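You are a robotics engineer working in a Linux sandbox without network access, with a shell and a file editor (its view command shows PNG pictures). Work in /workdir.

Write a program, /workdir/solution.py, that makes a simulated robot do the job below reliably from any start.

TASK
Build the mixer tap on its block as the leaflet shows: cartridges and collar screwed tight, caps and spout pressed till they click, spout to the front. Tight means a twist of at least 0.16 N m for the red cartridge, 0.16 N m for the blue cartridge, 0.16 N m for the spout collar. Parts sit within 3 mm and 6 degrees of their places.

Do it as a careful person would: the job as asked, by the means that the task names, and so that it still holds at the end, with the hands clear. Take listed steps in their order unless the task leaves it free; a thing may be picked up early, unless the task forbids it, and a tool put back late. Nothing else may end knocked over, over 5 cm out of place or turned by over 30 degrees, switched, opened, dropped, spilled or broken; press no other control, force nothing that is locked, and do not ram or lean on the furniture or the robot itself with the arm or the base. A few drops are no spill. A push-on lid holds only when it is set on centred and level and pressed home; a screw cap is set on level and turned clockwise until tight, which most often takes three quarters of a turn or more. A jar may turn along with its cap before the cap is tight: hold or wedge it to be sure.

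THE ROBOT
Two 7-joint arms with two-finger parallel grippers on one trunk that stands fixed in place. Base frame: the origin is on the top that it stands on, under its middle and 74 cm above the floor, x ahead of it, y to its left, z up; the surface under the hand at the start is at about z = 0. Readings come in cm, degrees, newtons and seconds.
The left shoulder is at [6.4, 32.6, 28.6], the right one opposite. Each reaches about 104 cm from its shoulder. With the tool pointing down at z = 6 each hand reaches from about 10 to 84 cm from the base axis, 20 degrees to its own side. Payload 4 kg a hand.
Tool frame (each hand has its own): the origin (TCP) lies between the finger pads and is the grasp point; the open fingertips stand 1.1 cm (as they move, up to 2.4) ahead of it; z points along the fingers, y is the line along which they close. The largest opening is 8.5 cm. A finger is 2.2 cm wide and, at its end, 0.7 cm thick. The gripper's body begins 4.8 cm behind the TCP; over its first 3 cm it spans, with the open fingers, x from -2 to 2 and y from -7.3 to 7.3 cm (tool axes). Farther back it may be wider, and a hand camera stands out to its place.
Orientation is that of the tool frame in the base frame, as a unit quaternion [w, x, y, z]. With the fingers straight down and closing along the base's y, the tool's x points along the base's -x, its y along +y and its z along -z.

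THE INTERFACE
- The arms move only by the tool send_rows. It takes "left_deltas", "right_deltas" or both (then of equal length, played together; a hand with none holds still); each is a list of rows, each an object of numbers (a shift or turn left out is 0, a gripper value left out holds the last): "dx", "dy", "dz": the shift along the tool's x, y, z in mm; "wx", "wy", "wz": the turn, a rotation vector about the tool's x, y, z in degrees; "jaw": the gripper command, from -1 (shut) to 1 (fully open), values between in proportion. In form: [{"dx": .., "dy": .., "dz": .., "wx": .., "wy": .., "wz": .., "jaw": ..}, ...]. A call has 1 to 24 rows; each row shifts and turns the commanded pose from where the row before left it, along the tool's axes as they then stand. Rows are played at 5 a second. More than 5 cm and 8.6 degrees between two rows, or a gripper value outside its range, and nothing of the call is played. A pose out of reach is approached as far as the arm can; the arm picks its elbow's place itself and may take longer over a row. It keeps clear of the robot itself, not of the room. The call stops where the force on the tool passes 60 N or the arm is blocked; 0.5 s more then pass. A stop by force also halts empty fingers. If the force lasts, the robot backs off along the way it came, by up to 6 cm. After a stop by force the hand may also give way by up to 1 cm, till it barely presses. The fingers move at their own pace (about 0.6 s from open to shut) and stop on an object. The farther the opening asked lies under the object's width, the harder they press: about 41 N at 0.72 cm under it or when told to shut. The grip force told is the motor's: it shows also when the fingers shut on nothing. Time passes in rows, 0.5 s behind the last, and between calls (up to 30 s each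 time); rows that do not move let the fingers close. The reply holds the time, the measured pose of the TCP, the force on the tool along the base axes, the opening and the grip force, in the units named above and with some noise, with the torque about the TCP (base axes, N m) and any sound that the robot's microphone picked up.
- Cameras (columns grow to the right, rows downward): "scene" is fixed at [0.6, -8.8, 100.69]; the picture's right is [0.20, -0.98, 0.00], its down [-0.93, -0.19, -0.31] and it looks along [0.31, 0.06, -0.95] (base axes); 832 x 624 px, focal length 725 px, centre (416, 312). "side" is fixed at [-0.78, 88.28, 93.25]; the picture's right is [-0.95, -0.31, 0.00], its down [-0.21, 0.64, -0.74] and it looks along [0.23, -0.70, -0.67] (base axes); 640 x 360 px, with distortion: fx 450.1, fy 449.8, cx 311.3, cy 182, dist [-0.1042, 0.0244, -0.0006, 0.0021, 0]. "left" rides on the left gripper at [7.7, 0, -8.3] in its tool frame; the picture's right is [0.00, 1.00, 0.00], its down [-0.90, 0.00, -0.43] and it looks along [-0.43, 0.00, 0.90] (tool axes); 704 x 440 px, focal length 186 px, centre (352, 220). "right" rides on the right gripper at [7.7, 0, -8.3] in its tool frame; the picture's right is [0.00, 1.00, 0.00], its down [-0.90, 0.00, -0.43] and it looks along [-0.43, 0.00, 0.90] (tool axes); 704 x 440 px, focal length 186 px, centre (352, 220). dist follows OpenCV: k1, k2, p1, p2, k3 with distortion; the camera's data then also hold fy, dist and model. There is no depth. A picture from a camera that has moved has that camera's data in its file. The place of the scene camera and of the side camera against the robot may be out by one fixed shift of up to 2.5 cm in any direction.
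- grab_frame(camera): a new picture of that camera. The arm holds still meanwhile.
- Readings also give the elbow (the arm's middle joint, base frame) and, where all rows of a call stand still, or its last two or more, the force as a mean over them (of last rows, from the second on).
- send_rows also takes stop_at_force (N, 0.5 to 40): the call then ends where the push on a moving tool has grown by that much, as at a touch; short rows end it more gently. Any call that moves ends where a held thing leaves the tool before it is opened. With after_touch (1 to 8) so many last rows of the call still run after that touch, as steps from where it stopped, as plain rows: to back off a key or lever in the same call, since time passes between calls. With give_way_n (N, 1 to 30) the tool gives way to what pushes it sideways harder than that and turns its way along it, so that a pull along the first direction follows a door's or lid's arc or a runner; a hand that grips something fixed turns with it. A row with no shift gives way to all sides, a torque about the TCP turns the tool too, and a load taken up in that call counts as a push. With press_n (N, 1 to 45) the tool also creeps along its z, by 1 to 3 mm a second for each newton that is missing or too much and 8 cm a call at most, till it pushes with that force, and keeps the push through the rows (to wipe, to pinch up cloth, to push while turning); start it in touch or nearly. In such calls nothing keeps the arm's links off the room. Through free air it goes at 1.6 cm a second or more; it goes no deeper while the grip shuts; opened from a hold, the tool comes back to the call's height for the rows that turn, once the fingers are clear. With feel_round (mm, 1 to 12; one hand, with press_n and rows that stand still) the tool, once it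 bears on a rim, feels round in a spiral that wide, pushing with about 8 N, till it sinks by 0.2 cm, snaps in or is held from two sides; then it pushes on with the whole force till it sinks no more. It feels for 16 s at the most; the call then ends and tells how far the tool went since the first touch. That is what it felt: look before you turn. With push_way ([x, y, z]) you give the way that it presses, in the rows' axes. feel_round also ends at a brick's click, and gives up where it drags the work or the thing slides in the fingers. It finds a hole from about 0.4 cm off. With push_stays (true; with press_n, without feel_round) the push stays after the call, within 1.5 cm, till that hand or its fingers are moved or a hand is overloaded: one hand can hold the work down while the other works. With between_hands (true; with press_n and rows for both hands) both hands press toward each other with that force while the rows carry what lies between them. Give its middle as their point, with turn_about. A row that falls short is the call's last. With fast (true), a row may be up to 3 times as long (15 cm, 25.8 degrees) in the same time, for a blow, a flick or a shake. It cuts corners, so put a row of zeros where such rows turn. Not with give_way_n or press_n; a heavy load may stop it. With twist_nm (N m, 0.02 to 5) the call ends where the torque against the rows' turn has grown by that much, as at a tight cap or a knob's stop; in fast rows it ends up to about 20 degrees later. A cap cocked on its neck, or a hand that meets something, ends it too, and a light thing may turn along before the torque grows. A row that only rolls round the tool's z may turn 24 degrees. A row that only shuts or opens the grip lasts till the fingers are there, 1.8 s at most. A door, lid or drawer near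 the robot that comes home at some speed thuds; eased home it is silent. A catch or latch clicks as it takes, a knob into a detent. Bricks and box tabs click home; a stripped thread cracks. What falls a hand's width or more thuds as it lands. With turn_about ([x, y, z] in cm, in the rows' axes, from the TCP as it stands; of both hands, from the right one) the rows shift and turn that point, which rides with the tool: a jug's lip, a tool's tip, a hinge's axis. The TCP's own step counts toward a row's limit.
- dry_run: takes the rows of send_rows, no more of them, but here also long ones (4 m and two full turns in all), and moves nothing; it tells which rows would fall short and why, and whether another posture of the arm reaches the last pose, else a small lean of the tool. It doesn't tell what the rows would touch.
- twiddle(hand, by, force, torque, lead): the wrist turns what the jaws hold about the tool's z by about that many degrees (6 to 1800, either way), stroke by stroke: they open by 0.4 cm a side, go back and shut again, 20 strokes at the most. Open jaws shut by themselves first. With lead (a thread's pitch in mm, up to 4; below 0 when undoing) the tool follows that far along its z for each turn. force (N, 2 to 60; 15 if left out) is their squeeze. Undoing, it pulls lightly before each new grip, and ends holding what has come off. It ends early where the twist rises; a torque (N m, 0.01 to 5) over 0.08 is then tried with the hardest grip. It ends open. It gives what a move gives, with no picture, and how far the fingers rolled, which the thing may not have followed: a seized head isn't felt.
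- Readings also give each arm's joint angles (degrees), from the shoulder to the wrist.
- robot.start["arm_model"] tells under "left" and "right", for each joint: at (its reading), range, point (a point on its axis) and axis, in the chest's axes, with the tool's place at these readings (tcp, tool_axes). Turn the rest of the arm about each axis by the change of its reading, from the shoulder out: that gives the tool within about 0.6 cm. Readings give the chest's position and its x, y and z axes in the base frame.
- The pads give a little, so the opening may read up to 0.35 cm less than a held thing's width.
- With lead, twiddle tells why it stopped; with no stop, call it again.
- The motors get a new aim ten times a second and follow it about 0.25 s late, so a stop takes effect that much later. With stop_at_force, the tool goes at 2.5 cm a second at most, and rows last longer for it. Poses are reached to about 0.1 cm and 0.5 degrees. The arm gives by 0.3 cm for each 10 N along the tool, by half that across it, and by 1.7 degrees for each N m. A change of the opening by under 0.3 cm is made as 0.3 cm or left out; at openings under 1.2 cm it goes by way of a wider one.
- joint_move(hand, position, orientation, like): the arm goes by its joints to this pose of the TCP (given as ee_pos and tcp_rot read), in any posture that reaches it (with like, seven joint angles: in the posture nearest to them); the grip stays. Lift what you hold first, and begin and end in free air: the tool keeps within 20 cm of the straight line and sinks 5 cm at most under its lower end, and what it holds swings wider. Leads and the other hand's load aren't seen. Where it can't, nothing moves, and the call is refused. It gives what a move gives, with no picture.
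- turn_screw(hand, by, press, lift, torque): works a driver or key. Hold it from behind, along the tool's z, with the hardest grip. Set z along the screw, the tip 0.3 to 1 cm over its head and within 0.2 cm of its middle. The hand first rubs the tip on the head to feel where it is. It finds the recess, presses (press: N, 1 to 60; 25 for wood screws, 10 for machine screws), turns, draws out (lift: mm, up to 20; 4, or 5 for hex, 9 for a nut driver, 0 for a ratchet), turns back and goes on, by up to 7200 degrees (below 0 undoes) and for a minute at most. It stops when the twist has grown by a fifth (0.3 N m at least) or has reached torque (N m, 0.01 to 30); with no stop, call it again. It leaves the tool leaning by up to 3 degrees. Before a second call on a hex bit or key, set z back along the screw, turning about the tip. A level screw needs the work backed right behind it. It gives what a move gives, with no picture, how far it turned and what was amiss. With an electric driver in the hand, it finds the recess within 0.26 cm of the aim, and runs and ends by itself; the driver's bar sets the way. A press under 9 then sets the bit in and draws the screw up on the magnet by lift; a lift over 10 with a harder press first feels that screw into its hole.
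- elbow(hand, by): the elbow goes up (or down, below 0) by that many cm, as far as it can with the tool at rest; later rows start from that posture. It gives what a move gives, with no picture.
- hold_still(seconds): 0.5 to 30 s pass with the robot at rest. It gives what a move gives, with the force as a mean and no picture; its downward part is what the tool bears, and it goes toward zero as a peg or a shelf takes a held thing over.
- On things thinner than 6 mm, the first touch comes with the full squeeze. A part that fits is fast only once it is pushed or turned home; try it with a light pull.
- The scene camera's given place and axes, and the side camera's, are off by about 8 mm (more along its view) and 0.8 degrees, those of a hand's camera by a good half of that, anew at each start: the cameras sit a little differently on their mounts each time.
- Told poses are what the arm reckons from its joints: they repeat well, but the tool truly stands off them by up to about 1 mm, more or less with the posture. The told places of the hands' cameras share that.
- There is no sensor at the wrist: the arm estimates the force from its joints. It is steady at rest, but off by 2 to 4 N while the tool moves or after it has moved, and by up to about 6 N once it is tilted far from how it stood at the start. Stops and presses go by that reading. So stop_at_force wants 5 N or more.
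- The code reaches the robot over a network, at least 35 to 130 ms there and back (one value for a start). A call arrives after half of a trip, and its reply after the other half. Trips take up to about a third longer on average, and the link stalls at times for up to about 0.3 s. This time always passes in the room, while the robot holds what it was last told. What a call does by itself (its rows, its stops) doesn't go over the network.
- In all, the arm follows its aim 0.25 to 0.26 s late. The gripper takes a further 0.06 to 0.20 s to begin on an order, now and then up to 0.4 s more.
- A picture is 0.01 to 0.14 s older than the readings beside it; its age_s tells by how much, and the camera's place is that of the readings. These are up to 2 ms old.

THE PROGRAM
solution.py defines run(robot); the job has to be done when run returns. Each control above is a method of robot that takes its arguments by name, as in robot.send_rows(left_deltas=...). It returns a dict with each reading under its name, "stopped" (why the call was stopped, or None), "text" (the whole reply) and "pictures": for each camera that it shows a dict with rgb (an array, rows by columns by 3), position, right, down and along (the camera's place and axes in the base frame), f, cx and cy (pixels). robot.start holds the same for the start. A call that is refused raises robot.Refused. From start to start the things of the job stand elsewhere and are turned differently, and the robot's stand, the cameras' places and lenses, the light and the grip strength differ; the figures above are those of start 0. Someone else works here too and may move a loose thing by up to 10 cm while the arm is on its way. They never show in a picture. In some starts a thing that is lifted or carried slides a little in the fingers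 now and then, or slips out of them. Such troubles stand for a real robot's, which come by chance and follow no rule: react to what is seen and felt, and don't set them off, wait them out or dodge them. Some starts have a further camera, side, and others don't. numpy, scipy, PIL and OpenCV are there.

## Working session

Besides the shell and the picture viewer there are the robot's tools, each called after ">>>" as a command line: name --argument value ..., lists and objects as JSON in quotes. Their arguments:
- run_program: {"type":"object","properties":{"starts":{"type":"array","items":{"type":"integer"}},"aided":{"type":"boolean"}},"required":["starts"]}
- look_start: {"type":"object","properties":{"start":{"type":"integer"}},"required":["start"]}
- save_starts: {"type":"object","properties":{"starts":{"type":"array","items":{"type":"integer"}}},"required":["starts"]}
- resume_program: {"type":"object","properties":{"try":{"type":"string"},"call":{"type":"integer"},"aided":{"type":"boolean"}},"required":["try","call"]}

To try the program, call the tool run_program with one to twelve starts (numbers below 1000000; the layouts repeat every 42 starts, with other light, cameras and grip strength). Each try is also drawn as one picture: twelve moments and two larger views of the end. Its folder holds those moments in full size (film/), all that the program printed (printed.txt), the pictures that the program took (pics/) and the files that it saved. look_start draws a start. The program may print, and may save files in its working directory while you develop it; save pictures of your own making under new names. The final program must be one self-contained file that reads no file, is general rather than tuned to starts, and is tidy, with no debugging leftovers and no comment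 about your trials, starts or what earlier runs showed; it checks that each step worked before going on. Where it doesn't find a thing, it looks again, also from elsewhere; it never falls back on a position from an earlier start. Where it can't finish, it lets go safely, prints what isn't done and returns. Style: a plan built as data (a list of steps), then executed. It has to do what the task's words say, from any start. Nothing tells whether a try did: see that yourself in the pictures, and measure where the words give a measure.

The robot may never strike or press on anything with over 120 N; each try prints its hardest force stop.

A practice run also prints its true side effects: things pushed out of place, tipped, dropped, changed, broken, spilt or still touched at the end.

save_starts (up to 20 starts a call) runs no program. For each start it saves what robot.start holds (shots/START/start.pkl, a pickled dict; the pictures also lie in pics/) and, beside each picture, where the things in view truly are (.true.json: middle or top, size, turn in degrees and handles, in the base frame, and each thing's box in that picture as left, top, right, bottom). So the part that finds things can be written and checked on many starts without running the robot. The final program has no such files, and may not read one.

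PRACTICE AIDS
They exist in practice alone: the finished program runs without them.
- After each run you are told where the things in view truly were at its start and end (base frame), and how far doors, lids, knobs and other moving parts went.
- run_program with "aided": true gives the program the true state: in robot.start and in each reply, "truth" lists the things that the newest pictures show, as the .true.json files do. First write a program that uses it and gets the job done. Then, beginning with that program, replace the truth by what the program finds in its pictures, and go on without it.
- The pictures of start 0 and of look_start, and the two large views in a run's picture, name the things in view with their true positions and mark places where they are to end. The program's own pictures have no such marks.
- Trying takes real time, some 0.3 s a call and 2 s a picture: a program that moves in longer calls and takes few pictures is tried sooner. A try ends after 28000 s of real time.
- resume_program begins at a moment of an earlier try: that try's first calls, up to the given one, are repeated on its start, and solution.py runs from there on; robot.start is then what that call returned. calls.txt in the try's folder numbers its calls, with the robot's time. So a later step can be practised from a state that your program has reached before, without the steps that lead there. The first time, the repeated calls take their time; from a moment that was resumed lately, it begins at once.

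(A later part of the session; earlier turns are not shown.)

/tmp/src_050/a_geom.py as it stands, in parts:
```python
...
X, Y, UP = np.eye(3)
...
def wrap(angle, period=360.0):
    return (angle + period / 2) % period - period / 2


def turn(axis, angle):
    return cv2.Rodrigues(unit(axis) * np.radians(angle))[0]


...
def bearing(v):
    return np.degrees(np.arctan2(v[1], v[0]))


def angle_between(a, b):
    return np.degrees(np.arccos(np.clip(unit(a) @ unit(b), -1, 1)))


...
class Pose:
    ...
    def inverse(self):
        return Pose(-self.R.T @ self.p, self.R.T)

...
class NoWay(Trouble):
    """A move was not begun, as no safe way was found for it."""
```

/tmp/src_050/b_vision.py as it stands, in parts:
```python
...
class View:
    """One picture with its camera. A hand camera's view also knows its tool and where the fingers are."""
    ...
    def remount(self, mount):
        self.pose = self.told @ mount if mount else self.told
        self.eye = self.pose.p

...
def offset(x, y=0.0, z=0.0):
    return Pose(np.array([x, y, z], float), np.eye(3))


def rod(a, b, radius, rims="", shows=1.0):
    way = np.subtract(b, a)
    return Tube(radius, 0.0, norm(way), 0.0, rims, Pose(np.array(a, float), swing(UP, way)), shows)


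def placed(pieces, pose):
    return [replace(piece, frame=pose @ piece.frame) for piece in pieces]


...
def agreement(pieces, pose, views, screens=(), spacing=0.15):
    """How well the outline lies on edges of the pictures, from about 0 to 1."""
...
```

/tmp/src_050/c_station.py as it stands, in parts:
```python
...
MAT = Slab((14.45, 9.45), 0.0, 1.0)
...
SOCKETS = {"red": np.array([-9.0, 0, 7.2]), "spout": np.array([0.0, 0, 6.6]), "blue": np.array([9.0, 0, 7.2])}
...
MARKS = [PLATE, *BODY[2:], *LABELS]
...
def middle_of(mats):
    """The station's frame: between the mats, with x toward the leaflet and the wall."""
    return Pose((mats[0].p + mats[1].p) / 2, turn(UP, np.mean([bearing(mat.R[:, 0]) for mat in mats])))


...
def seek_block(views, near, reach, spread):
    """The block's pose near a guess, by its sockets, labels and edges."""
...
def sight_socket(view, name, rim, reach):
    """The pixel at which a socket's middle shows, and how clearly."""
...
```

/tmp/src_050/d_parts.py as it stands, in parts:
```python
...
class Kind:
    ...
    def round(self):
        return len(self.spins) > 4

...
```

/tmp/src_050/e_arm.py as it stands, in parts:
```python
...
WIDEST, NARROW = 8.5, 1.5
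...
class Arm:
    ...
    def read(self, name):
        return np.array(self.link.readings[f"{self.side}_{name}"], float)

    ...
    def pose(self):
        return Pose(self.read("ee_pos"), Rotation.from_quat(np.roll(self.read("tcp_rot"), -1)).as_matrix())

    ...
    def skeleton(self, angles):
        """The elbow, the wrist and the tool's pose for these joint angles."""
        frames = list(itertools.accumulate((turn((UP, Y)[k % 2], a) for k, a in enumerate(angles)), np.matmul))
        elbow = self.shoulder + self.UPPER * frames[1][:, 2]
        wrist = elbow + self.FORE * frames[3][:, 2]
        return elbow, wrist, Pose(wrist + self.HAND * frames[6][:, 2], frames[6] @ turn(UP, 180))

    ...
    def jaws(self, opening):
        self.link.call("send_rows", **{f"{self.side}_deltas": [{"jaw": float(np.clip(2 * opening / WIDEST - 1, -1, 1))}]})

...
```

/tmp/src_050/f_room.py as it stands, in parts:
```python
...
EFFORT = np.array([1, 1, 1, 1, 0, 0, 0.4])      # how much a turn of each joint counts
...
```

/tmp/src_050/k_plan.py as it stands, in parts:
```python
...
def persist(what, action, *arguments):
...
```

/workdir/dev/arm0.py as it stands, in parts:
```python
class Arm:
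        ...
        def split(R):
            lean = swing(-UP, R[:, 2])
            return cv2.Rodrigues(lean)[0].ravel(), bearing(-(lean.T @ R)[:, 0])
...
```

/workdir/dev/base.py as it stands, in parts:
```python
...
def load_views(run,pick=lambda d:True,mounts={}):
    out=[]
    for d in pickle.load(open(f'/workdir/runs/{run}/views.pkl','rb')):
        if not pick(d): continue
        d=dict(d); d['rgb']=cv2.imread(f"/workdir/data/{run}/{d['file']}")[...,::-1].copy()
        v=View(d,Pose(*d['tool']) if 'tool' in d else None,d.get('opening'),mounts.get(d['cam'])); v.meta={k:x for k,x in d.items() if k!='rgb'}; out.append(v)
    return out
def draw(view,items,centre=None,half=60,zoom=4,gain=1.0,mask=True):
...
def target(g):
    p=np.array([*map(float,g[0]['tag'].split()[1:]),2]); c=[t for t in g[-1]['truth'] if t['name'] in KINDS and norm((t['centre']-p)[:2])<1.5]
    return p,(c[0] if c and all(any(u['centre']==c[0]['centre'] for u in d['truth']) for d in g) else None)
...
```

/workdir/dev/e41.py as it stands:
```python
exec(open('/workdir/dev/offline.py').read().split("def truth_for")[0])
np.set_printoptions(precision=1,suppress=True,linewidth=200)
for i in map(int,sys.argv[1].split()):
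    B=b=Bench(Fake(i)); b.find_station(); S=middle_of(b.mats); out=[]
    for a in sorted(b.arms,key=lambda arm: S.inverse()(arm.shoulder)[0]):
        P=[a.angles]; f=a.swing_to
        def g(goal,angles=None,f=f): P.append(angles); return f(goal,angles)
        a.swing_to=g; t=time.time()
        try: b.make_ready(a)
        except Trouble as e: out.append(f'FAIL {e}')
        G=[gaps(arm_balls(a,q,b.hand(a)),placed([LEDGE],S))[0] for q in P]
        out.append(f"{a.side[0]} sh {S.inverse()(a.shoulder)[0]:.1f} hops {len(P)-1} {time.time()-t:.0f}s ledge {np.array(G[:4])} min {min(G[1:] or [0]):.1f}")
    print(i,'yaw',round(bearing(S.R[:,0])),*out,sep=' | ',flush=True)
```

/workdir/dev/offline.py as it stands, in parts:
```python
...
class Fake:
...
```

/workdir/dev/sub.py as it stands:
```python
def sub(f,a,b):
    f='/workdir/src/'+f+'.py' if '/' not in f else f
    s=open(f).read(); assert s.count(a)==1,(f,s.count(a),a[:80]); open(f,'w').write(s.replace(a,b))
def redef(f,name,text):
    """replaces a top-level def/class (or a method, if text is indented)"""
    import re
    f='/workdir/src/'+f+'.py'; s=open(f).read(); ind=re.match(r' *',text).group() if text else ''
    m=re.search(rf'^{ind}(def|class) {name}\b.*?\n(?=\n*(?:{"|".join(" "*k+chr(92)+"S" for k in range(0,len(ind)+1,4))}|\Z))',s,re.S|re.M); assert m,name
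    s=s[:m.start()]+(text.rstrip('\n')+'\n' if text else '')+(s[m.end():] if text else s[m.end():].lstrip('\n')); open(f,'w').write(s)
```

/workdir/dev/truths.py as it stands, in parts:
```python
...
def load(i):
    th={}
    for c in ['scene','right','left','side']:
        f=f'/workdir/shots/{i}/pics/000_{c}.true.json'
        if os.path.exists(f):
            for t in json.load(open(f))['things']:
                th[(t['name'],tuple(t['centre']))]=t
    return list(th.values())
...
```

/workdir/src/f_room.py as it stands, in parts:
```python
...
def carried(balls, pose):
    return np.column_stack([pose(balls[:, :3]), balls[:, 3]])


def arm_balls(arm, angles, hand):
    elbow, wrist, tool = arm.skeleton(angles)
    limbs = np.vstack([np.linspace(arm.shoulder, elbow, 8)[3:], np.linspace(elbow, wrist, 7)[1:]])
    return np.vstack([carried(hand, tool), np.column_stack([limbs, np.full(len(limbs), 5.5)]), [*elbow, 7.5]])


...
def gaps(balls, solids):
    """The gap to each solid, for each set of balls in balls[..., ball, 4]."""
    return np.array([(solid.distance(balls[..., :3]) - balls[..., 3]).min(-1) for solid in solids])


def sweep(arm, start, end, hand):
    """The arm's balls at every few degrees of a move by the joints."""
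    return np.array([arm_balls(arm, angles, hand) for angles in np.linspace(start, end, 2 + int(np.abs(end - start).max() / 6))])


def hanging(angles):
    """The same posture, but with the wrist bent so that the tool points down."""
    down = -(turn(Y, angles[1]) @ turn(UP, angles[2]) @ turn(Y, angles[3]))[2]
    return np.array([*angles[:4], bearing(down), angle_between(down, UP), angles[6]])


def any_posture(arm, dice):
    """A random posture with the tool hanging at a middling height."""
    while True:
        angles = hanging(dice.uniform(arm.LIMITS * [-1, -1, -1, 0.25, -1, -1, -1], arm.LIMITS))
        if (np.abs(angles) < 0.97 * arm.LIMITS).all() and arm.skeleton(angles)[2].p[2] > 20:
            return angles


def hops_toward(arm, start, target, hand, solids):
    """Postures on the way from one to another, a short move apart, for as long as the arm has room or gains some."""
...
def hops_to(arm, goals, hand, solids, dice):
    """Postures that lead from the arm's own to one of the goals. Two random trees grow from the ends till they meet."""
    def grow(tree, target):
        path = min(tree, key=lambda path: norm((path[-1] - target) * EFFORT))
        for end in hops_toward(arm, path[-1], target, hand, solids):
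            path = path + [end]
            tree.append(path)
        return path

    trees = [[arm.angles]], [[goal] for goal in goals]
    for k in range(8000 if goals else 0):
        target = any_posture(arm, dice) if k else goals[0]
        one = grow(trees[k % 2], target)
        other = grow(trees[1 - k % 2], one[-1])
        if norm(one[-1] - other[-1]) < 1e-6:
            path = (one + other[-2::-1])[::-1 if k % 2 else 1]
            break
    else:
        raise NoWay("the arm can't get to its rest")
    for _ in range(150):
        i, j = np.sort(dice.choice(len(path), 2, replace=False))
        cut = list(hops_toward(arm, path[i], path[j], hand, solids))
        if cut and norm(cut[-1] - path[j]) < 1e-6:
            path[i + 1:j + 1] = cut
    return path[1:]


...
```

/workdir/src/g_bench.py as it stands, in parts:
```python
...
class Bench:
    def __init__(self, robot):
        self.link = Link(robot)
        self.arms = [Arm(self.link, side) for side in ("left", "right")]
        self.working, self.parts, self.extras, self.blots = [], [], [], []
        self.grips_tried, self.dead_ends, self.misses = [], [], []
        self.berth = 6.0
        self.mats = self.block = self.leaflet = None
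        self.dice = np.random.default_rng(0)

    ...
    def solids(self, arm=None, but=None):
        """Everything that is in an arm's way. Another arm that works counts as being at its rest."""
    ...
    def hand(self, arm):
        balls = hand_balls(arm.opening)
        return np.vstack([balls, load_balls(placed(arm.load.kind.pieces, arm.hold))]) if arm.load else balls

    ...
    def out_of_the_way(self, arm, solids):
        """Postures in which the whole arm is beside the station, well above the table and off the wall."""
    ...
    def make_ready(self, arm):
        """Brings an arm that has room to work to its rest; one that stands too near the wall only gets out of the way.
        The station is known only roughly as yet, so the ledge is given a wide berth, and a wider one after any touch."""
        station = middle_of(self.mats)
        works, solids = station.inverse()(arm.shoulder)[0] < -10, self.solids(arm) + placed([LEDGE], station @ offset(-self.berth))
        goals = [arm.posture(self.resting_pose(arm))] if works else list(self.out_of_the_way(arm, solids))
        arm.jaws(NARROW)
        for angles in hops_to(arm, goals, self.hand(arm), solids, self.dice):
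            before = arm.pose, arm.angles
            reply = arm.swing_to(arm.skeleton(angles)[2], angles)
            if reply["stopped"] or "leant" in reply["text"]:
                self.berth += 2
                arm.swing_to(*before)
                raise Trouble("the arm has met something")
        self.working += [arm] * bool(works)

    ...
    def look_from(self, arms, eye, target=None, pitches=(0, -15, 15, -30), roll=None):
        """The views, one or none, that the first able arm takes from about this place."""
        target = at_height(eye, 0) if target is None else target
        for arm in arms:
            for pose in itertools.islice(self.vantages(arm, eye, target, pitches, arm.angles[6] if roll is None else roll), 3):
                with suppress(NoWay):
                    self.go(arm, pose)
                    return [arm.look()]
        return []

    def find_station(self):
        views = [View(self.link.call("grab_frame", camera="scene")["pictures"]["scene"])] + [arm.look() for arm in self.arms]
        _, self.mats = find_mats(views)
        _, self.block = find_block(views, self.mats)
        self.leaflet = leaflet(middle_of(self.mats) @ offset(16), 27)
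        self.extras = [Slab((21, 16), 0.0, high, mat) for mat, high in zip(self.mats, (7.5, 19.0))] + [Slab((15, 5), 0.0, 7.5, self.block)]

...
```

```bash
cd /workdir; python3 - <<'EOF'
exec(open('dev/sub.py').read())
sub('g_bench','''so the ledge is given a wide berth, and a wider one after any touch."""''','''so the ledge is given a berth: wider after a touch, narrower if it leaves no way."""''')
sub('g_bench','''        arm.jaws(NARROW)
        for angles in hops_to(arm, goals, self.hand(arm), solids, self.dice):
''','''        arm.jaws(NARROW)
        hops = hops_to(arm, goals, self.hand(arm), solids, self.dice)
        if not hops:
            self.berth -= 0.7
            raise NoWay("the arm can't get to its rest")
        for angles in hops:
''')
sub('f_room','''        raise NoWay("the arm can't get to its rest")
''','''        return []
''')
sub('f_room','''to one of the goals. Two random''','''to one of the goals, if any do. Two random''')
sub('g_bench','self.berth = 6.0','self.berth = 5.0')
sub('dev/e41.py','try: b.make_ready(a)','try: persist("r",b.make_ready,a)')
EOF
(timeout 500 python3 dev/e41.py "255 213 129 0 1 2 4 5 6 7 9 10 11 12 13 14" > /tmp/a.txt 2>&1 & timeout 500 python3 dev/e41.py "15 16 17 18 19 20 21 22 23 24 25 26 27 28 29 30 31 32 33 34 36 37 38 39 40 41 42 43 44" > /tmp/b.txt 2>&1; wait; cat /tmp/a.txt /tmp/b.txt | sed 's/ledge \[[^]]*\]//g' | cut -c1-150)
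```

```text
r: the arm can't get to its rest; trying again
r: the arm can't get to its rest; trying again
r: the arm can't get to its rest; trying again
r: the arm can't get to its rest; trying again
r: the arm can't get to its rest; trying again
r: the arm can't get to its rest; trying again
r: the arm can't get to its rest; trying again
r: the arm can't get to its rest; trying again
r: the arm can't get to its rest; trying again
255 | yaw | 38 | r sh -31.8 hops 3 1s  min 32.7 | FAIL the arm can't get to its rest | l sh 8.8 hops 0 347s  min 0.0
213 | yaw | 38 | r sh -32.4 hops 5 1s  min 26.3 | l sh 8.2 hops 15 16s  min 0.9
129 | yaw | 34 | r sh -33.4 hops 4 1s  min 26.9 | l sh 3.5 hops 17 21s  min 4.2
0 | yaw | -6 | l sh -31.9 hops 10 1s  min 10.8 | r sh -25.0 hops 5 0s  min 4.9
1 | yaw | 0 | l sh -28.2 hops 5 1s  min 3.5 | r sh -28.2 hops 4 1s  min 4.6
2 | yaw | -4 | l sh -29.0 hops 3 1s  min 5.2 | r sh -24.4 hops 4 1s  min 5.0
4 | yaw | 0 | l sh -30.7 hops 4 1s  min 4.6 | r sh -30.7 hops 4 1s  min 3.5
5 | yaw | -4 | l sh -32.7 hops 4 1s  min 9.8 | r sh -28.1 hops 7 1s  min 4.3
6 | yaw | -4 | l sh -28.8 hops 3 1s  min 9.8 | r sh -24.2 hops 7 1s  min 4.5
7 | yaw | -4 | l sh -29.2 hops 5 1s  min 5.3 | r sh -24.6 hops 7 1s  min 2.3
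9 | yaw | -2 | l sh -29.8 hops 4 1s  min 8.8 | r sh -27.5 hops 8 1s  min 4.7
10 | yaw | -4 | l sh -31.5 hops 4 1s  min 12.0 | r sh -26.9 hops 10 0s  min 7.1
11 | yaw | -4 | l sh -29.2 hops 4 1s  min 6.4 | r sh -24.6 hops 8 1s  min 4.6
12 | yaw | -4 | l sh -32.8 hops 4 1s  min 10.0 | r sh -28.2 hops 6 1s  min 6.7
13 | yaw | 0 | l sh -27.5 hops 5 1s  min 4.8 | r sh -27.5 hops 6 0s  min 4.6
14 | yaw | -4 | l sh -31.7 hops 6 0s  min 7.7 | r sh -27.1 hops 3 1s  min 13.5
15 | yaw | -2 | l sh -29.8 hops 4 1s  min 2.8 | r sh -27.5 hops 7 1s  min 5.2
16 | yaw | -2 | l sh -30.2 hops 3 1s  min 5.7 | r sh -27.9 hops 3 1s  min 2.5
17 | yaw | -6 | l sh -30.6 hops 5 1s  min 5.4 | r sh -23.7 hops 7 1s  min 5.0
18 | yaw | -2 | l sh -28.4 hops 4 1s  min 1.8 | r sh -26.1 hops 7 1s  min 6.3
19 | yaw | 0 | l sh -29.0 hops 6 1s  min 6.6 | r sh -29.0 hops 3 1s  min 4.8
20 | yaw | -2 | l sh -29.4 hops 4 1s  min 6.8 | r sh -27.1 hops 7 1s  min 0.6
21 | yaw | 2 | r sh -29.6 hops 6 1s  min 5.7 | l sh -27.3 hops 4 1s  min 5.3
22 | yaw | 6 | r sh -29.1 hops 4 1s  min 5.3 | l sh -22.2 hops 5 1s  min 0.7
23 | yaw | 0 | l sh -27.0 hops 5 1s  min 2.9 | r sh -27.0 hops 9 1s  min 5.8
24 | yaw | 8 | r sh -34.4 hops 6 1s  min 6.8 | l sh -25.2 hops 6 1s  min 2.6
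25 | yaw | 2 | r sh -29.8 hops 3 1s  min 2.4 | l sh -27.5 hops 5 1s  min 1.4
26 | yaw | -6 | l sh -31.2 hops 4 1s  min 5.9 | r sh -24.3 hops 3 1s  min 1.5
27 | yaw | 0 | l sh -26.2 hops 4 1s  min 1.6 | r sh -26.2 hops 6 0s  min 4.9
28 | yaw | -6 | l sh -29.6 hops 5 1s  min 7.8 | r sh -22.7 hops 8 1s  min 3.4
29 | yaw | 0 | l sh -30.5 hops 5 1s  min 5.1 | r sh -30.5 hops 4 1s  min 2.4
30 | yaw | 4 | r sh -31.0 hops 4 1s  min 5.7 | l sh -26.4 hops 4 1s  min 4.7
31 | yaw | 4 | r sh -29.3 hops 3 1s  min 3.0 | l sh -24.7 hops 10 1s  min 4.2
32 | yaw | 0 | l sh -30.0 hops 4 1s  min 2.3 | r sh -30.0 hops 4 1s  min 3.0
33 | yaw | 2 | r sh -29.5 hops 5 1s  min 5.4 | l sh -27.2 hops 4 1s  min 2.7
34 | yaw | -4 | l sh -29.7 hops 10 1s  min 9.2 | r sh -25.1 hops 5 1s  min 4.9
36 | yaw | 2 | r sh -29.1 hops 6 0s  min 7.5 | l sh -26.8 hops 5 1s  min 4.4
37 | yaw | -4 | l sh -32.7 hops 9 1s  min 8.5 | r sh -28.1 hops 5 0s  min 0.9
38 | yaw | -6 | l sh -29.1 hops 3 1s  min 12.1 | r sh -22.2 hops 7 1s  min 5.1
39 | yaw | -6 | l sh -31.1 hops 3 1s  min 6.1 | r sh -24.2 hops 7 0s  min 5.8
40 | yaw | 6 | r sh -30.9 hops 3 1s  min 6.1 | l sh -24.0 hops 4 1s  min 2.7
41 | yaw | 2 | r sh -29.4 hops 6 1s  min 8.2 | l sh -27.1 hops 4 1s  min 5.6
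42 | yaw | -6 | l sh -31.1 hops 9 1s  min 10.8 | r sh -24.2 hops 7 0s  min 4.5
43 | yaw | 2 | r sh -29.3 hops 3 1s  min 5.1 | l sh -27.0 hops 4 1s  min 4.3
44 | yaw | -6 | l sh -30.7 hops 4 0s  min 0.3 | r sh -23.8 hops 11 0s  min 3.4
```

```bash
cd /workdir; cat > dev/e42.py <<'EOF'
exec(open('/workdir/dev/offline.py').read().split("def truth_for")[0])
np.set_printoptions(precision=1,suppress=True,linewidth=200)
for i in (255,3):
    B=b=Bench(Fake(i)); b.find_station(); S=middle_of(b.mats); b.make_ready(b.arms[1]); a=b.arms[0]; a.jaws(NARROW)
    print(i,[m.p for m in b.mats],b.block.p,a.angles,S.inverse()(a.pose.p))
    sol=b.solids(a); G=gaps(arm_balls(a,a.angles,b.hand(a)),sol); print(G)
    n=[len(list(hops_toward(a,a.angles,any_posture(a,b.dice),b.hand(a),sol))) for _ in range(200)]; print(np.bincount(n))
    print(len(list(b.out_of_the_way(a,sol))))
    if i==3:
        P=hops_to(a,list(b.out_of_the_way(a,sol)),b.hand(a),sol+placed([LEDGE],S@offset(-5)),b.dice)
        for q in P:
            G=gaps(arm_balls(a,q,b.hand(a)),sol); print(q.round(0),a.skeleton(q)[2].p,[(int(k),round(float(G[k]),1)) for k in np.argsort(G)[:3]], '|', [(int(k),round(float(g),1)) for k,g in enumerate(gaps(arm_balls(a,q,b.hand(a)),sol255)) if g<2.6])
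    sol255=sol
EOF
python3 dev/e42.py
```

```text
255 [array([27. , -5.5,  0. ]), array([ 59., -52.,   0.])] [ 33. -34.   0.] [-63.9  34.9  44.6  81.6 155.2 -73.6 -17.4] [21.2 22.3 22.8]
[20.8 10.5  1.9 18.5  4.3 41.3 36.8 31.7 30.2 19.6 20.  45.3 27.3 30.2 30.2 37.8 45.   5.5 13.3 31.9 24.8 34.1 36.5 51.  58.2]
[200]
55
3 [array([25., -5.,  0.]), array([ 59. , -51.5,   0. ])] [ 32.5 -32.    0. ] [-54.2  26.    9.5  88.   -4.5  66.4 136.1] [11.8 23.7 22.8]
[20.4 19.6 -0.3 19.5  5.3 33.5 28.6 28.5 24.6 23.5 19.4 45.8 22.5 24.6 24.3 30.6 37.4 12.8 12.9 33.2 19.2 29.7 36.2 45.3 53.1]
[159  18  13   6   2   2]
65
[-65.  26.  12.  88.  -6.  67.  99.] [31.2 -6.3 23.1] [(2, 3.2), (4, 5.4), (18, 13.2)] | [(2, 1.8)]
[-74.  24.   8.  88.  -4.  68.  54.] [23.3 -9.9 24. ] [(2, 5.4), (4, 5.5), (6, 10.4)] | []
[-82.  23.   5.  88.  -2.  69.   9.] [ 15.  -11.8  25. ] [(4, 5.7), (6, 5.9), (21, 7.0)] | []
[-90.  22.   1.  88.  -0.  70. -36.] [  6.5 -12.1  26. ] [(6, 5.3), (4, 5.8), (21, 6.5)] | []
[-98.  20.  -3.  88.   1.  71. -81.] [ -1.8 -10.8  27. ] [(9, 2.9), (4, 6.0), (6, 9.6)] | []
[-87.  29. -18.  72.   9.  80. -82.] [ -0.7 -17.2  29.1] [(21, 3.9), (6, 4.6), (4, 5.0)] | []
[-85.  33. -33.  69.  17.  83. -68.] [ -5.4 -17.7  29.2] [(21, 2.6), (6, 3.5), (4, 4.5)] | []
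[-82.  37. -48.  70.  27.  84. -51.] [ -9.1 -17.3  27.8] [(9, 3.6), (4, 4.1), (6, 5.8)] | []
[-69.  43. -67.  78.  39.  84. -48.] [ -5.  -16.5  24.9] [(6, 3.0), (4, 3.6), (21, 4.5)] | []
[-56.  49. -85.  86.  49.  89. -45.] [  0.1 -13.7  24.8] [(6, 2.6), (4, 3.4), (21, 4.1)] | [(6, 2.6)]
[ -43.   54. -103.   94.   53.   98.  -42.] [ 6.3 -8.8 26.6] [(4, 3.3), (2, 5.5), (9, 5.7)] | []
[ -34.   57. -117.  106.   50.  102.  -45.] [ 7.9 -1.  27.5] [(4, 3.3), (9, 4.1), (2, 6.7)] | []
[ -26.   59. -130.  117.   42.  104.  -47.] [ 9.6  7.6 27.4] [(4, 3.3), (1, 5.5), (9, 6.2)] | []
[ -25.   59. -145.  130.   30.  102.  -40.] [ 7.7 16.9 25.9] [(4, 3.3), (1, 5.3), (2, 7.1)] | []
[ -36.   60. -145.  129.   31.  103.   -5.] [ 5.  16.3 26.1] [(4, 3.3), (2, 8.6), (9, 9.6)] | []
[ -55.   51. -140.  127.   30.   95.  -25.] [-3.8 18.8 27.2] [(4, 3.3), (2, 5.6), (9, 9.9)] | []
[ -73.   42. -135.  125.   28.   88.  -46.] [-10.8  25.   27.7] [(4, 3.7), (2, 9.8), (9, 11.5)] | []
[ -91.   33. -130.  123.   25.   81.  -66.] [-14.4  33.7  27.9] [(4, 4.4), (9, 9.5), (2, 13.6)] | []
[-109.   24. -124.  120.   21.   75.  -86.] [-14.1  43.3  27.8] [(4, 5.5), (9, 10.5), (2, 13.3)] | []
[-112.   10. -116.  120.   10.   65. -100.] [-14.   48.6  25.5] [(2, 6.0), (4, 6.8), (3, 18.0)] | []
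```

```bash
cd /workdir; python3 - <<'EOF'
exec(open('dev/sub.py').read())
redef('f_room','hanging','''def hanging(angles, bend=1):
    """The same posture, but with the wrist bent, one way or the other, so that the tool points down."""
    down = -(turn(Y, angles[1]) @ turn(UP, angles[2]) @ turn(Y, angles[3]))[2]
    return np.array([*angles[:4], bearing(bend * down), bend * angle_between(down, UP), angles[6]])
''')
redef('f_room','hops_toward','''def can_hop(arm, start, end, hand, solids):
    """Whether the arm has room for a move by the joints, or gains some by it."""
    elbow, _, tool = arm.skeleton(end)
    whirls = abs(end[4] - start[4]) > (40 if end[5] * start[5] > 0 else 220)
    if whirls or (np.abs(end) > arm.LIMITS).any() or tool.p[2] < 16 or gaps(carried(hand, tool), [rod(arm.shoulder, elbow, 8)]) < 0:
        return False
    room = gaps(sweep(arm, start, end, hand), solids)
    return (room.min(1) >= np.minimum(room[:, 0] - 0.3, 2.5)).all() and (room[:, -1] >= np.minimum(room[:, 0] + 1, 2.5)).all()


def hops_toward(arm, start, target, hand, solids):
    """Postures on the way from one to another, a short move apart. The wrist takes the target's bend as soon as it can."""
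    for between in np.linspace(start, target, 2 + int(np.abs((target - start) * EFFORT).max() / 20))[1:]:
        ends = [hanging(between, bend) for bend in dict.fromkeys(np.sign([target[5], start[5]]))]
        start = next((end for end in ends if can_hop(arm, start, end, hand, solids)), None)
        if start is None:
            return
        yield start
''')
EOF
cat > dev/e43.py <<'EOF'
exec(open('/workdir/dev/offline.py').read().split("def truth_for")[0])
np.set_printoptions(precision=0,suppress=True,linewidth=200)
for i in map(int,sys.argv[1].split()):
  for mode in sys.argv[2]:
    f=Fake(i)
    for h in ('left','right'):
        q=np.array(f.start[h+'_joint angles'],float)
        if mode=='w': q[4]=np.clip(wrap(q[4]+180),-168,168); q[5]*=-1; q[6]=wrap(q[6]+180)
        if mode=='e': q[2]=np.clip(wrap(q[2]+180),-168,168); q[3]*=-1; q[5]*=-1; q[6]=wrap(q[6]+180)
        f.start[h+'_joint angles']=f.r[h+'_joint angles']=q
    B=b=Bench(f); b.find_station(); S=middle_of(b.mats); out=[]
    for a in sorted(b.arms,key=lambda arm: S.inverse()(arm.shoulder)[0]):
        P=[a.angles]; f=a.swing_to
        def g(goal,angles=None,f=f):
            r=f(goal,angles); P.append(angles); return r
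        a.swing_to=g; t=time.time()
        try: b.make_ready(a)
        except Trouble as e: out.append(f'FAIL {e}')
        out.append(f"{a.side[0]} hops {len(P)-1} {time.time()-t:.0f}s flips {int((np.diff(np.sign(np.array(P)[:,5]))!=0).sum())}")
    print(i,mode,*out,sep=' | ',flush=True)
EOF
(timeout 300 python3 dev/e43.py "255" n > /tmp/a.txt 2>&1 & timeout 300 python3 dev/e43.py "0 1 2 22" we > /tmp/b.txt 2>&1; wait; cat /tmp/a.txt /tmp/b.txt | cut -c1-150)
```

```text
255 | n | r hops 3 1s flips 0 | l hops 26 57s flips 1
0 | w | l hops 16 3s flips 1 | r hops 11 1s flips 1
```

>>> save_starts --starts '[500,501,502,503,504,505,506,507,508,509,510,511,512,513,514,515,516,517,518,519]'

```text
shots/500: start.pkl, pics/000_scene.true.json, pics/000_right.true.json, pics/000_left.true.json, pics/000_side.true.json
shots/501: start.pkl, pics/000_scene.true.json, pics/000_right.true.json, pics/000_left.true.json, pics/000_side.true.json
shots/502: start.pkl, pics/000_scene.true.json, pics/000_right.true.json, pics/000_left.true.json, pics/000_side.true.json
shots/503: start.pkl, pics/000_scene.true.json, pics/000_right.true.json, pics/000_left.true.json, pics/000_side.true.json
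shots/504: start.pkl, pics/000_scene.true.json, pics/000_right.true.json, pics/000_left.true.json, pics/000_side.true.json
shots/505: start.pkl, pics/000_scene.true.json, pics/000_right.true.json, pics/000_left.true.json, pics/000_side.true.json
shots/506: start.pkl, pics/000_scene.true.json, pics/000_right.true.json, pics/000_left.true.json, pics/000_side.true.json
shots/507: start.pkl, pics/000_scene.true.json, pics/000_right.true.json, pics/000_left.true.json, pics/000_side.true.json
shots/508: start.pkl, pics/000_scene.true.json, pics/000_right.true.json, pics/000_left.true.json, pics/000_side.true.json
shots/509: start.pkl, pics/000_scene.true.json, pics/000_right.true.json, pics/000_left.true.json, pics/000_side.true.json
shots/510: start.pkl, pics/000_scene.true.json, pics/000_right.true.json, pics/000_left.true.json, pics/000_side.true.json
shots/511: start.pkl, pics/000_scene.true.json, pics/000_right.true.json, pics/000_left.true.json, pics/000_side.true.json
shots/512: start.pkl, pics/000_scene.true.json, pics/000_right.true.json, pics/000_left.true.json, pics/000_side.true.json
shots/513: start.pkl, pics/000_scene.true.json, pics/000_right.true.json, pics/000_left.true.json, pics/000_side.true.json
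shots/514: start.pkl, pics/000_scene.true.json, pics/000_right.true.json, pics/000_left.true.json, pics/000_side.true.json
shots/515: start.pkl, pics/000_scene.true.json, pics/000_right.true.json, pics/000_left.true.json, pics/000_side.true.json
shots/516: start.pkl, pics/000_scene.true.json, pics/000_right.true.json, pics/000_left.true.json, pics/000_side.true.json
shots/517: start.pkl, pics/000_scene.true.json, pics/000_right.true.json, pics/000_left.true.json, pics/000_side.true.json
shots/518: start.pkl, pics/000_scene.true.json, pics/000_right.true.json, pics/000_left.true.json, pics/000_side.true.json
shots/519: start.pkl, pics/000_scene.true.json, pics/000_right.true.json, pics/000_left.true.json, pics/000_side.true.json
```

>>> save_starts --starts '[520,521,522,523,524,525,526,527,528,529,530,531,532,533,534,535,536,537,538,539]'

```text
shots/520: start.pkl, pics/000_scene.true.json, pics/000_right.true.json, pics/000_left.true.json, pics/000_side.true.json
shots/521: start.pkl, pics/000_scene.true.json, pics/000_right.true.json, pics/000_left.true.json, pics/000_side.true.json
shots/522: start.pkl, pics/000_scene.true.json, pics/000_right.true.json, pics/000_left.true.json, pics/000_side.true.json
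shots/523: start.pkl, pics/000_scene.true.json, pics/000_right.true.json, pics/000_left.true.json, pics/000_side.true.json
shots/524: start.pkl, pics/000_scene.true.json, pics/000_right.true.json, pics/000_left.true.json, pics/000_side.true.json
shots/525: start.pkl, pics/000_scene.true.json, pics/000_right.true.json, pics/000_left.true.json, pics/000_side.true.json
shots/526: start.pkl, pics/000_scene.true.json, pics/000_right.true.json, pics/000_left.true.json, pics/000_side.true.json
shots/527: start.pkl, pics/000_scene.true.json, pics/000_right.true.json, pics/000_left.true.json, pics/000_side.true.json
shots/528: start.pkl, pics/000_scene.true.json, pics/000_right.true.json, pics/000_left.true.json, pics/000_side.true.json
shots/529: start.pkl, pics/000_scene.true.json, pics/000_right.true.json, pics/000_left.true.json, pics/000_side.true.json
shots/530: start.pkl, pics/000_scene.true.json, pics/000_right.true.json, pics/000_left.true.json, pics/000_side.true.json
shots/531: start.pkl, pics/000_scene.true.json, pics/000_right.true.json, pics/000_left.true.json, pics/000_side.true.json
shots/532: start.pkl, pics/000_scene.true.json, pics/000_right.true.json, pics/000_left.true.json, pics/000_side.true.json
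shots/533: start.pkl, pics/000_scene.true.json, pics/000_right.true.json, pics/000_left.true.json, pics/000_side.true.json
shots/534: start.pkl, pics/000_scene.true.json, pics/000_right.true.json, pics/000_left.true.json, pics/000_side.true.json
shots/535: start.pkl, pics/000_scene.true.json, pics/000_right.true.json, pics/000_left.true.json, pics/000_side.true.json
shots/536: start.pkl, pics/000_scene.true.json, pics/000_right.true.json, pics/000_left.true.json, pics/000_side.true.json
shots/537: start.pkl, pics/000_scene.true.json, pics/000_right.true.json, pics/000_left.true.json, pics/000_side.true.json
shots/538: start.pkl, pics/000_scene.true.json, pics/000_right.true.json, pics/000_left.true.json, pics/000_side.true.json
shots/539: start.pkl, pics/000_scene.true.json, pics/000_right.true.json, pics/000_left.true.json, pics/000_side.true.json
```

```bash
cd /workdir; python3 - <<'EOF'
import pickle,os
n=0
for i in sorted(map(int,os.listdir('shots'))):
    s=pickle.load(open(f'shots/{i}/start.pkl','rb')); n+=1
    for h in ('left','right'):
        q=s[h+'_joint angles']
        if q[3]<25 or q[5]<20 or abs(q[4])>100: print(i,h,q)
print(n)
EOF
sed -i 's/    print(i,mode,\*out,sep=.*/    T=[t for t in json.load(open(f"shots\/{i}\/pics\/000_scene.true.json")) if t["name"]=="mixer body"]; e=T and round(float(norm((b.block.p-T[0]["centre"])[:2])),1); print(i,mode,e,*out,sep="|",flush=True)/' dev/e43.py
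(timeout 150 python3 dev/e43.py "$(seq 500 519)" n > /tmp/a.txt 2>&1 & timeout 150 python3 dev/e43.py "$(seq 520 539)" n > /tmp/b.txt 2>&1; wait; cat /tmp/a.txt /tmp/b.txt | sed 's/ flips 0//g;s/hops //g' | cut -c1-150 | paste - - -)
```

```text
255 left [63.9, 34.9, 44.6, 81.6, 155.2, -73.6, -17.4]
98
Traceback (most recent call last):	  File "/workdir/dev/e43.py", line 20, in <module>	    T=[t for t in json.load(open(f"shots/{i}/pics/000_scene.true.json")) if t["name"]=="mixer body"]; e=T and round(float(norm((b.block.p-T[0]["centre
  File "/workdir/dev/e43.py", line 20, in <module>	    T=[t for t in json.load(open(f"shots/{i}/pics/000_scene.true.json")) if t["name"]=="mixer body"]; e=T and round(float(norm((b.block.p-T[0]["centre	                                                                            ~^^^^^^^^
TypeError: string indices must be integers, not 'str'		
```

```bash
cd /workdir; sed -i 's/split("def truth_for")/split("def sighted")/; s/T=\[t for t in json.load(open(f"shots\/{i}\/pics\/000_scene.true.json")) if/T=[t for t in truth_for(i) if/' dev/e43.py
(timeout 150 python3 dev/e43.py "$(seq 500 519)" n > /tmp/a.txt 2>&1 & timeout 150 python3 dev/e43.py "$(seq 520 539)" n > /tmp/b.txt 2>&1; wait; cat /tmp/a.txt /tmp/b.txt | sed 's/ flips 0//g;s/hops //g' | cut -c1-150 | paste - - -); tail -22 dev/offline.py | cut -c1-250; cat dev/only.py | head -20 | cut -c1-200
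```

```text
500|n|0.7|l 3 1s|r 8 1s	501|n|0.4|l 4 1s|r 3 1s	502|n|1.9|r 4 1s|l 4 1s
503|n|0.9|r 3 1s|l 4 1s	504|n|0.5|l 5 1s|r 7 0s	505|n|0.7|r 3 1s|l 4 1s
506|n|0.7|l 3 1s|r 4 1s	507|n|0.0|r 3 1s|l 19 17s	508|n|0.6|l 4 1s|r 5 1s
509|n|2.1|l 5 1s|r 7 1s	510|n|0.2|l 5 1s|r 10 1s	511|n|0.8|l 9 1s|r 7 1s
512|n|0.2|l 9 1s|r 7 0s	513|n|0.8|l 4 1s|r 8 1s	514|n|13.3|l 4 1s|r 7 1s
515|n|0.3|l 4 1s|r 9 0s	516|n|0.5|l 3 1s|r 7 0s	517|n|1.0|r 6 0s|l 8 1s
518|n|0.7|l 6 0s|r 8 1s	519|n|0.4|l 9 1s|r 8 0s	520|n|0.4|l 4 1s|r 3 1s
521|n|1.0|l 9 1s|r 11 1s	522|n|0.8|l 4 1s|r 7 1s	523|n|0.1|l 4 1s|r 7 1s
524|n|2.2|l 4 1s|r 6 1s	525|n|0.7|r 6 1s|l 4 1s	526|n|0.6|r 5 0s|l 4 1s
527|n|0.8|l 4 1s|r 8 1s	528|n|0.7|r 4 1s|l 9 1s	529|n|0.5|l 4 1s|r 6 1s
530|n|1.1|l 4 1s|r 4 1s	531|n|0.7|l 5 1s|r 4 1s	532|n|0.4|l 9 1s|r 7 1s
533|n|0.6|l 5 1s|r 4 1s	534|n|0.7|r 3 1s|l 4 1s	535|n|3.0|r 4 1s|l 5 1s
536|n|2.2|l 4 1s|r 3 1s	537|n|1.0|r 7 1s|l 9 1s	538|n|0.5|l 4 1s|r 6 1s
539|n|0.7|r 5 1s|l 12 2s		
    sp=b.mats[1]@Pose(np.array(HOLDER_PLACE),turn(UP,180)); b.parts=[Part(SPOUT,sp)]; b.extras=placed([HOLDER],sp)+[placed([c],m)[0] for c,m in zip(CUPS,b.mats)]; rng=np.random.default_rng(i)
    for t in T:
        if t['name'] in KINDS:
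            k=KINDS[t['name']]; tl=t['tilt'] if 3<t['tilt']<170 else 0; R=turn(heading(rng.uniform(0,360)),tl)@turn(UP,t['yaw']); c=np.array(t['centre'])
            for m in b.surfaces[:2]:
                L=m.frame.inverse()(c); d=np.abs(L[:2])-m.half; j=d.argmax()
                if c[2]-underside(k,R)<.3 and d[j]<k.radius: c=c+m.frame.R[:,j]*np.sign(L[j])*(k.radius-d[j])
            c=at_height(c,max(c[2],b.floor(c)+underside(k,R))); b.parts.append(Part(k,Pose(c-R[:,2]*k.height/2,R),2))
    return b,f
def trial(i):
    t0=time.time(); b,f=setup(i)
    for s in PLAN:
        try: s.fit(b,fetch(b,s),s)
        except KeyError: pass
        except Trouble as e:
            NOTES.append(f'FAIL {s.part}/{s.socket}: {str(e)[-22:]} {[p.middle.round(0) for p in b.parts if p.kind is s.kind and not p.fitted]}'); W[0]=None
            for a in b.arms:
                if a.load: b.parts.remove(a.load); a.load=None
                a.nudge(5*UP) if a in b.working else 0
    print(i,len(b.working),f'{time.time()-t0:.0f}s',f.n,' '.join(RE),*dict.fromkeys(NOTES),sep=' | ',flush=True)
if __name__=='__main__':
    for i in sys.argv[1:]: trial(int(i))
DROP.clear(); DROP['spout']=1
```

```bash
cd /workdir; cat > dev/e44.py <<'EOF'
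exec(open('/workdir/dev/offline.py').read().split("def sighted")[0])
B=b=Bench(Fake(514)); b.find_station(); v=View(b.link.readings['pictures']['scene'])
im=draw(v,[([MAT],b.mats[0]),([MAT],b.mats[1]),(MARKS,b.block)],half=(416,312),zoom=1); cv2.imwrite('/tmp/v.png',im)
for run in ['050_start161','050_start166','050_start132','050_start133','050_start135','049_start33','049_start34','049_start36','049_start38','049_start39','049_start43']:
    info=pickle.load(open(f'runs/{run}/info.pkl','rb')); blk=Pose(*info['block']); out=[]
    V=load_views(run,lambda d:d['n']>3 and d['n']<70 and d['tag']!='survey' and not d['tag'].startswith(('insp','take','over')))
    for h in info['mounts']:
        vs=[v for v in V if v.meta['cam']==h][:7]
        f=seek_block(vs[:1],blk,4,10); w=[seek_block(vs[:1],blk@offset(*o),4,10) for o in ((9,0),(0,9))]
        a=[round(agreement(MARKS,x,vs[:1]),2) for x in (f,*w)]
        for v in vs: v.remount(Pose(*info['mounts'][h]))
        c=[sum(sight_socket(v,n,blk(r),0.4)[1]>0.25 for v in vs) for n,r in SOCKETS.items()]
        out.append(f'{h[0]} {len(vs)} {np.array(a)} {np.array(c)} {agreement(MARKS,blk,vs):.2f} {agreement(MARKS,blk@offset(9),vs):.2f}')
    print(run,*out,sep=' | ')
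EOF
python3 dev/e44.py
```

```text
050_start161 | r 7 [0.43 0.26 0.08] [2 6 5] 0.66 0.31
050_start166 | r 7 [0.55 0.36 0.12] [4 6 5] 0.55 0.26 | l 7 [0.54 0.45 0.11] [5 7 3] 0.65 0.31
050_start132 | l 7 [0.62 0.46 0.06] [3 7 2] 0.43 0.25 | r 7 [0.58 0.39 0.08] [3 5 4] 0.55 0.28
050_start133 | l 7 [0.4  0.35 0.13] [4 7 3] 0.47 0.21 | r 7 [0.63 0.3  0.11] [4 5 6] 0.60 0.25
050_start135 | l 7 [0.65 0.27 0.26] [5 7 3] 0.57 0.28 | r 7 [0.4  0.33 0.1 ] [2 6 4] 0.61 0.27
049_start33 | r 7 [0.41 0.22 0.04] [4 5 4] 0.54 0.27 | l 7 [0.37 0.2  0.06] [5 7 6] 0.57 0.27
049_start34 | l 7 [0.55 0.24 0.15] [4 5 5] 0.50 0.22 | r 7 [0.28 0.28 0.11] [6 6 6] 0.53 0.22
049_start36 | r 7 [0.63 0.28 0.09] [5 5 6] 0.41 0.19 | l 7 [0.62 0.27 0.12] [4 7 2] 0.64 0.31
049_start38 | l 7 [0.4  0.23 0.09] [5 5 6] 0.58 0.25 | r 7 [0.41 0.22 0.08] [3 7 2] 0.57 0.29
049_start39 | l 7 [0.63 0.26 0.09] [5 4 6] 0.39 0.17 | r 7 [0.32 0.2  0.08] [4 7 4] 0.62 0.29
049_start43 | r 7 [0.56 0.26 0.09] [5 5 6] 0.52 0.24 | l 7 [0.4  0.33 0.08] [5 7 2] 0.62 0.32
```

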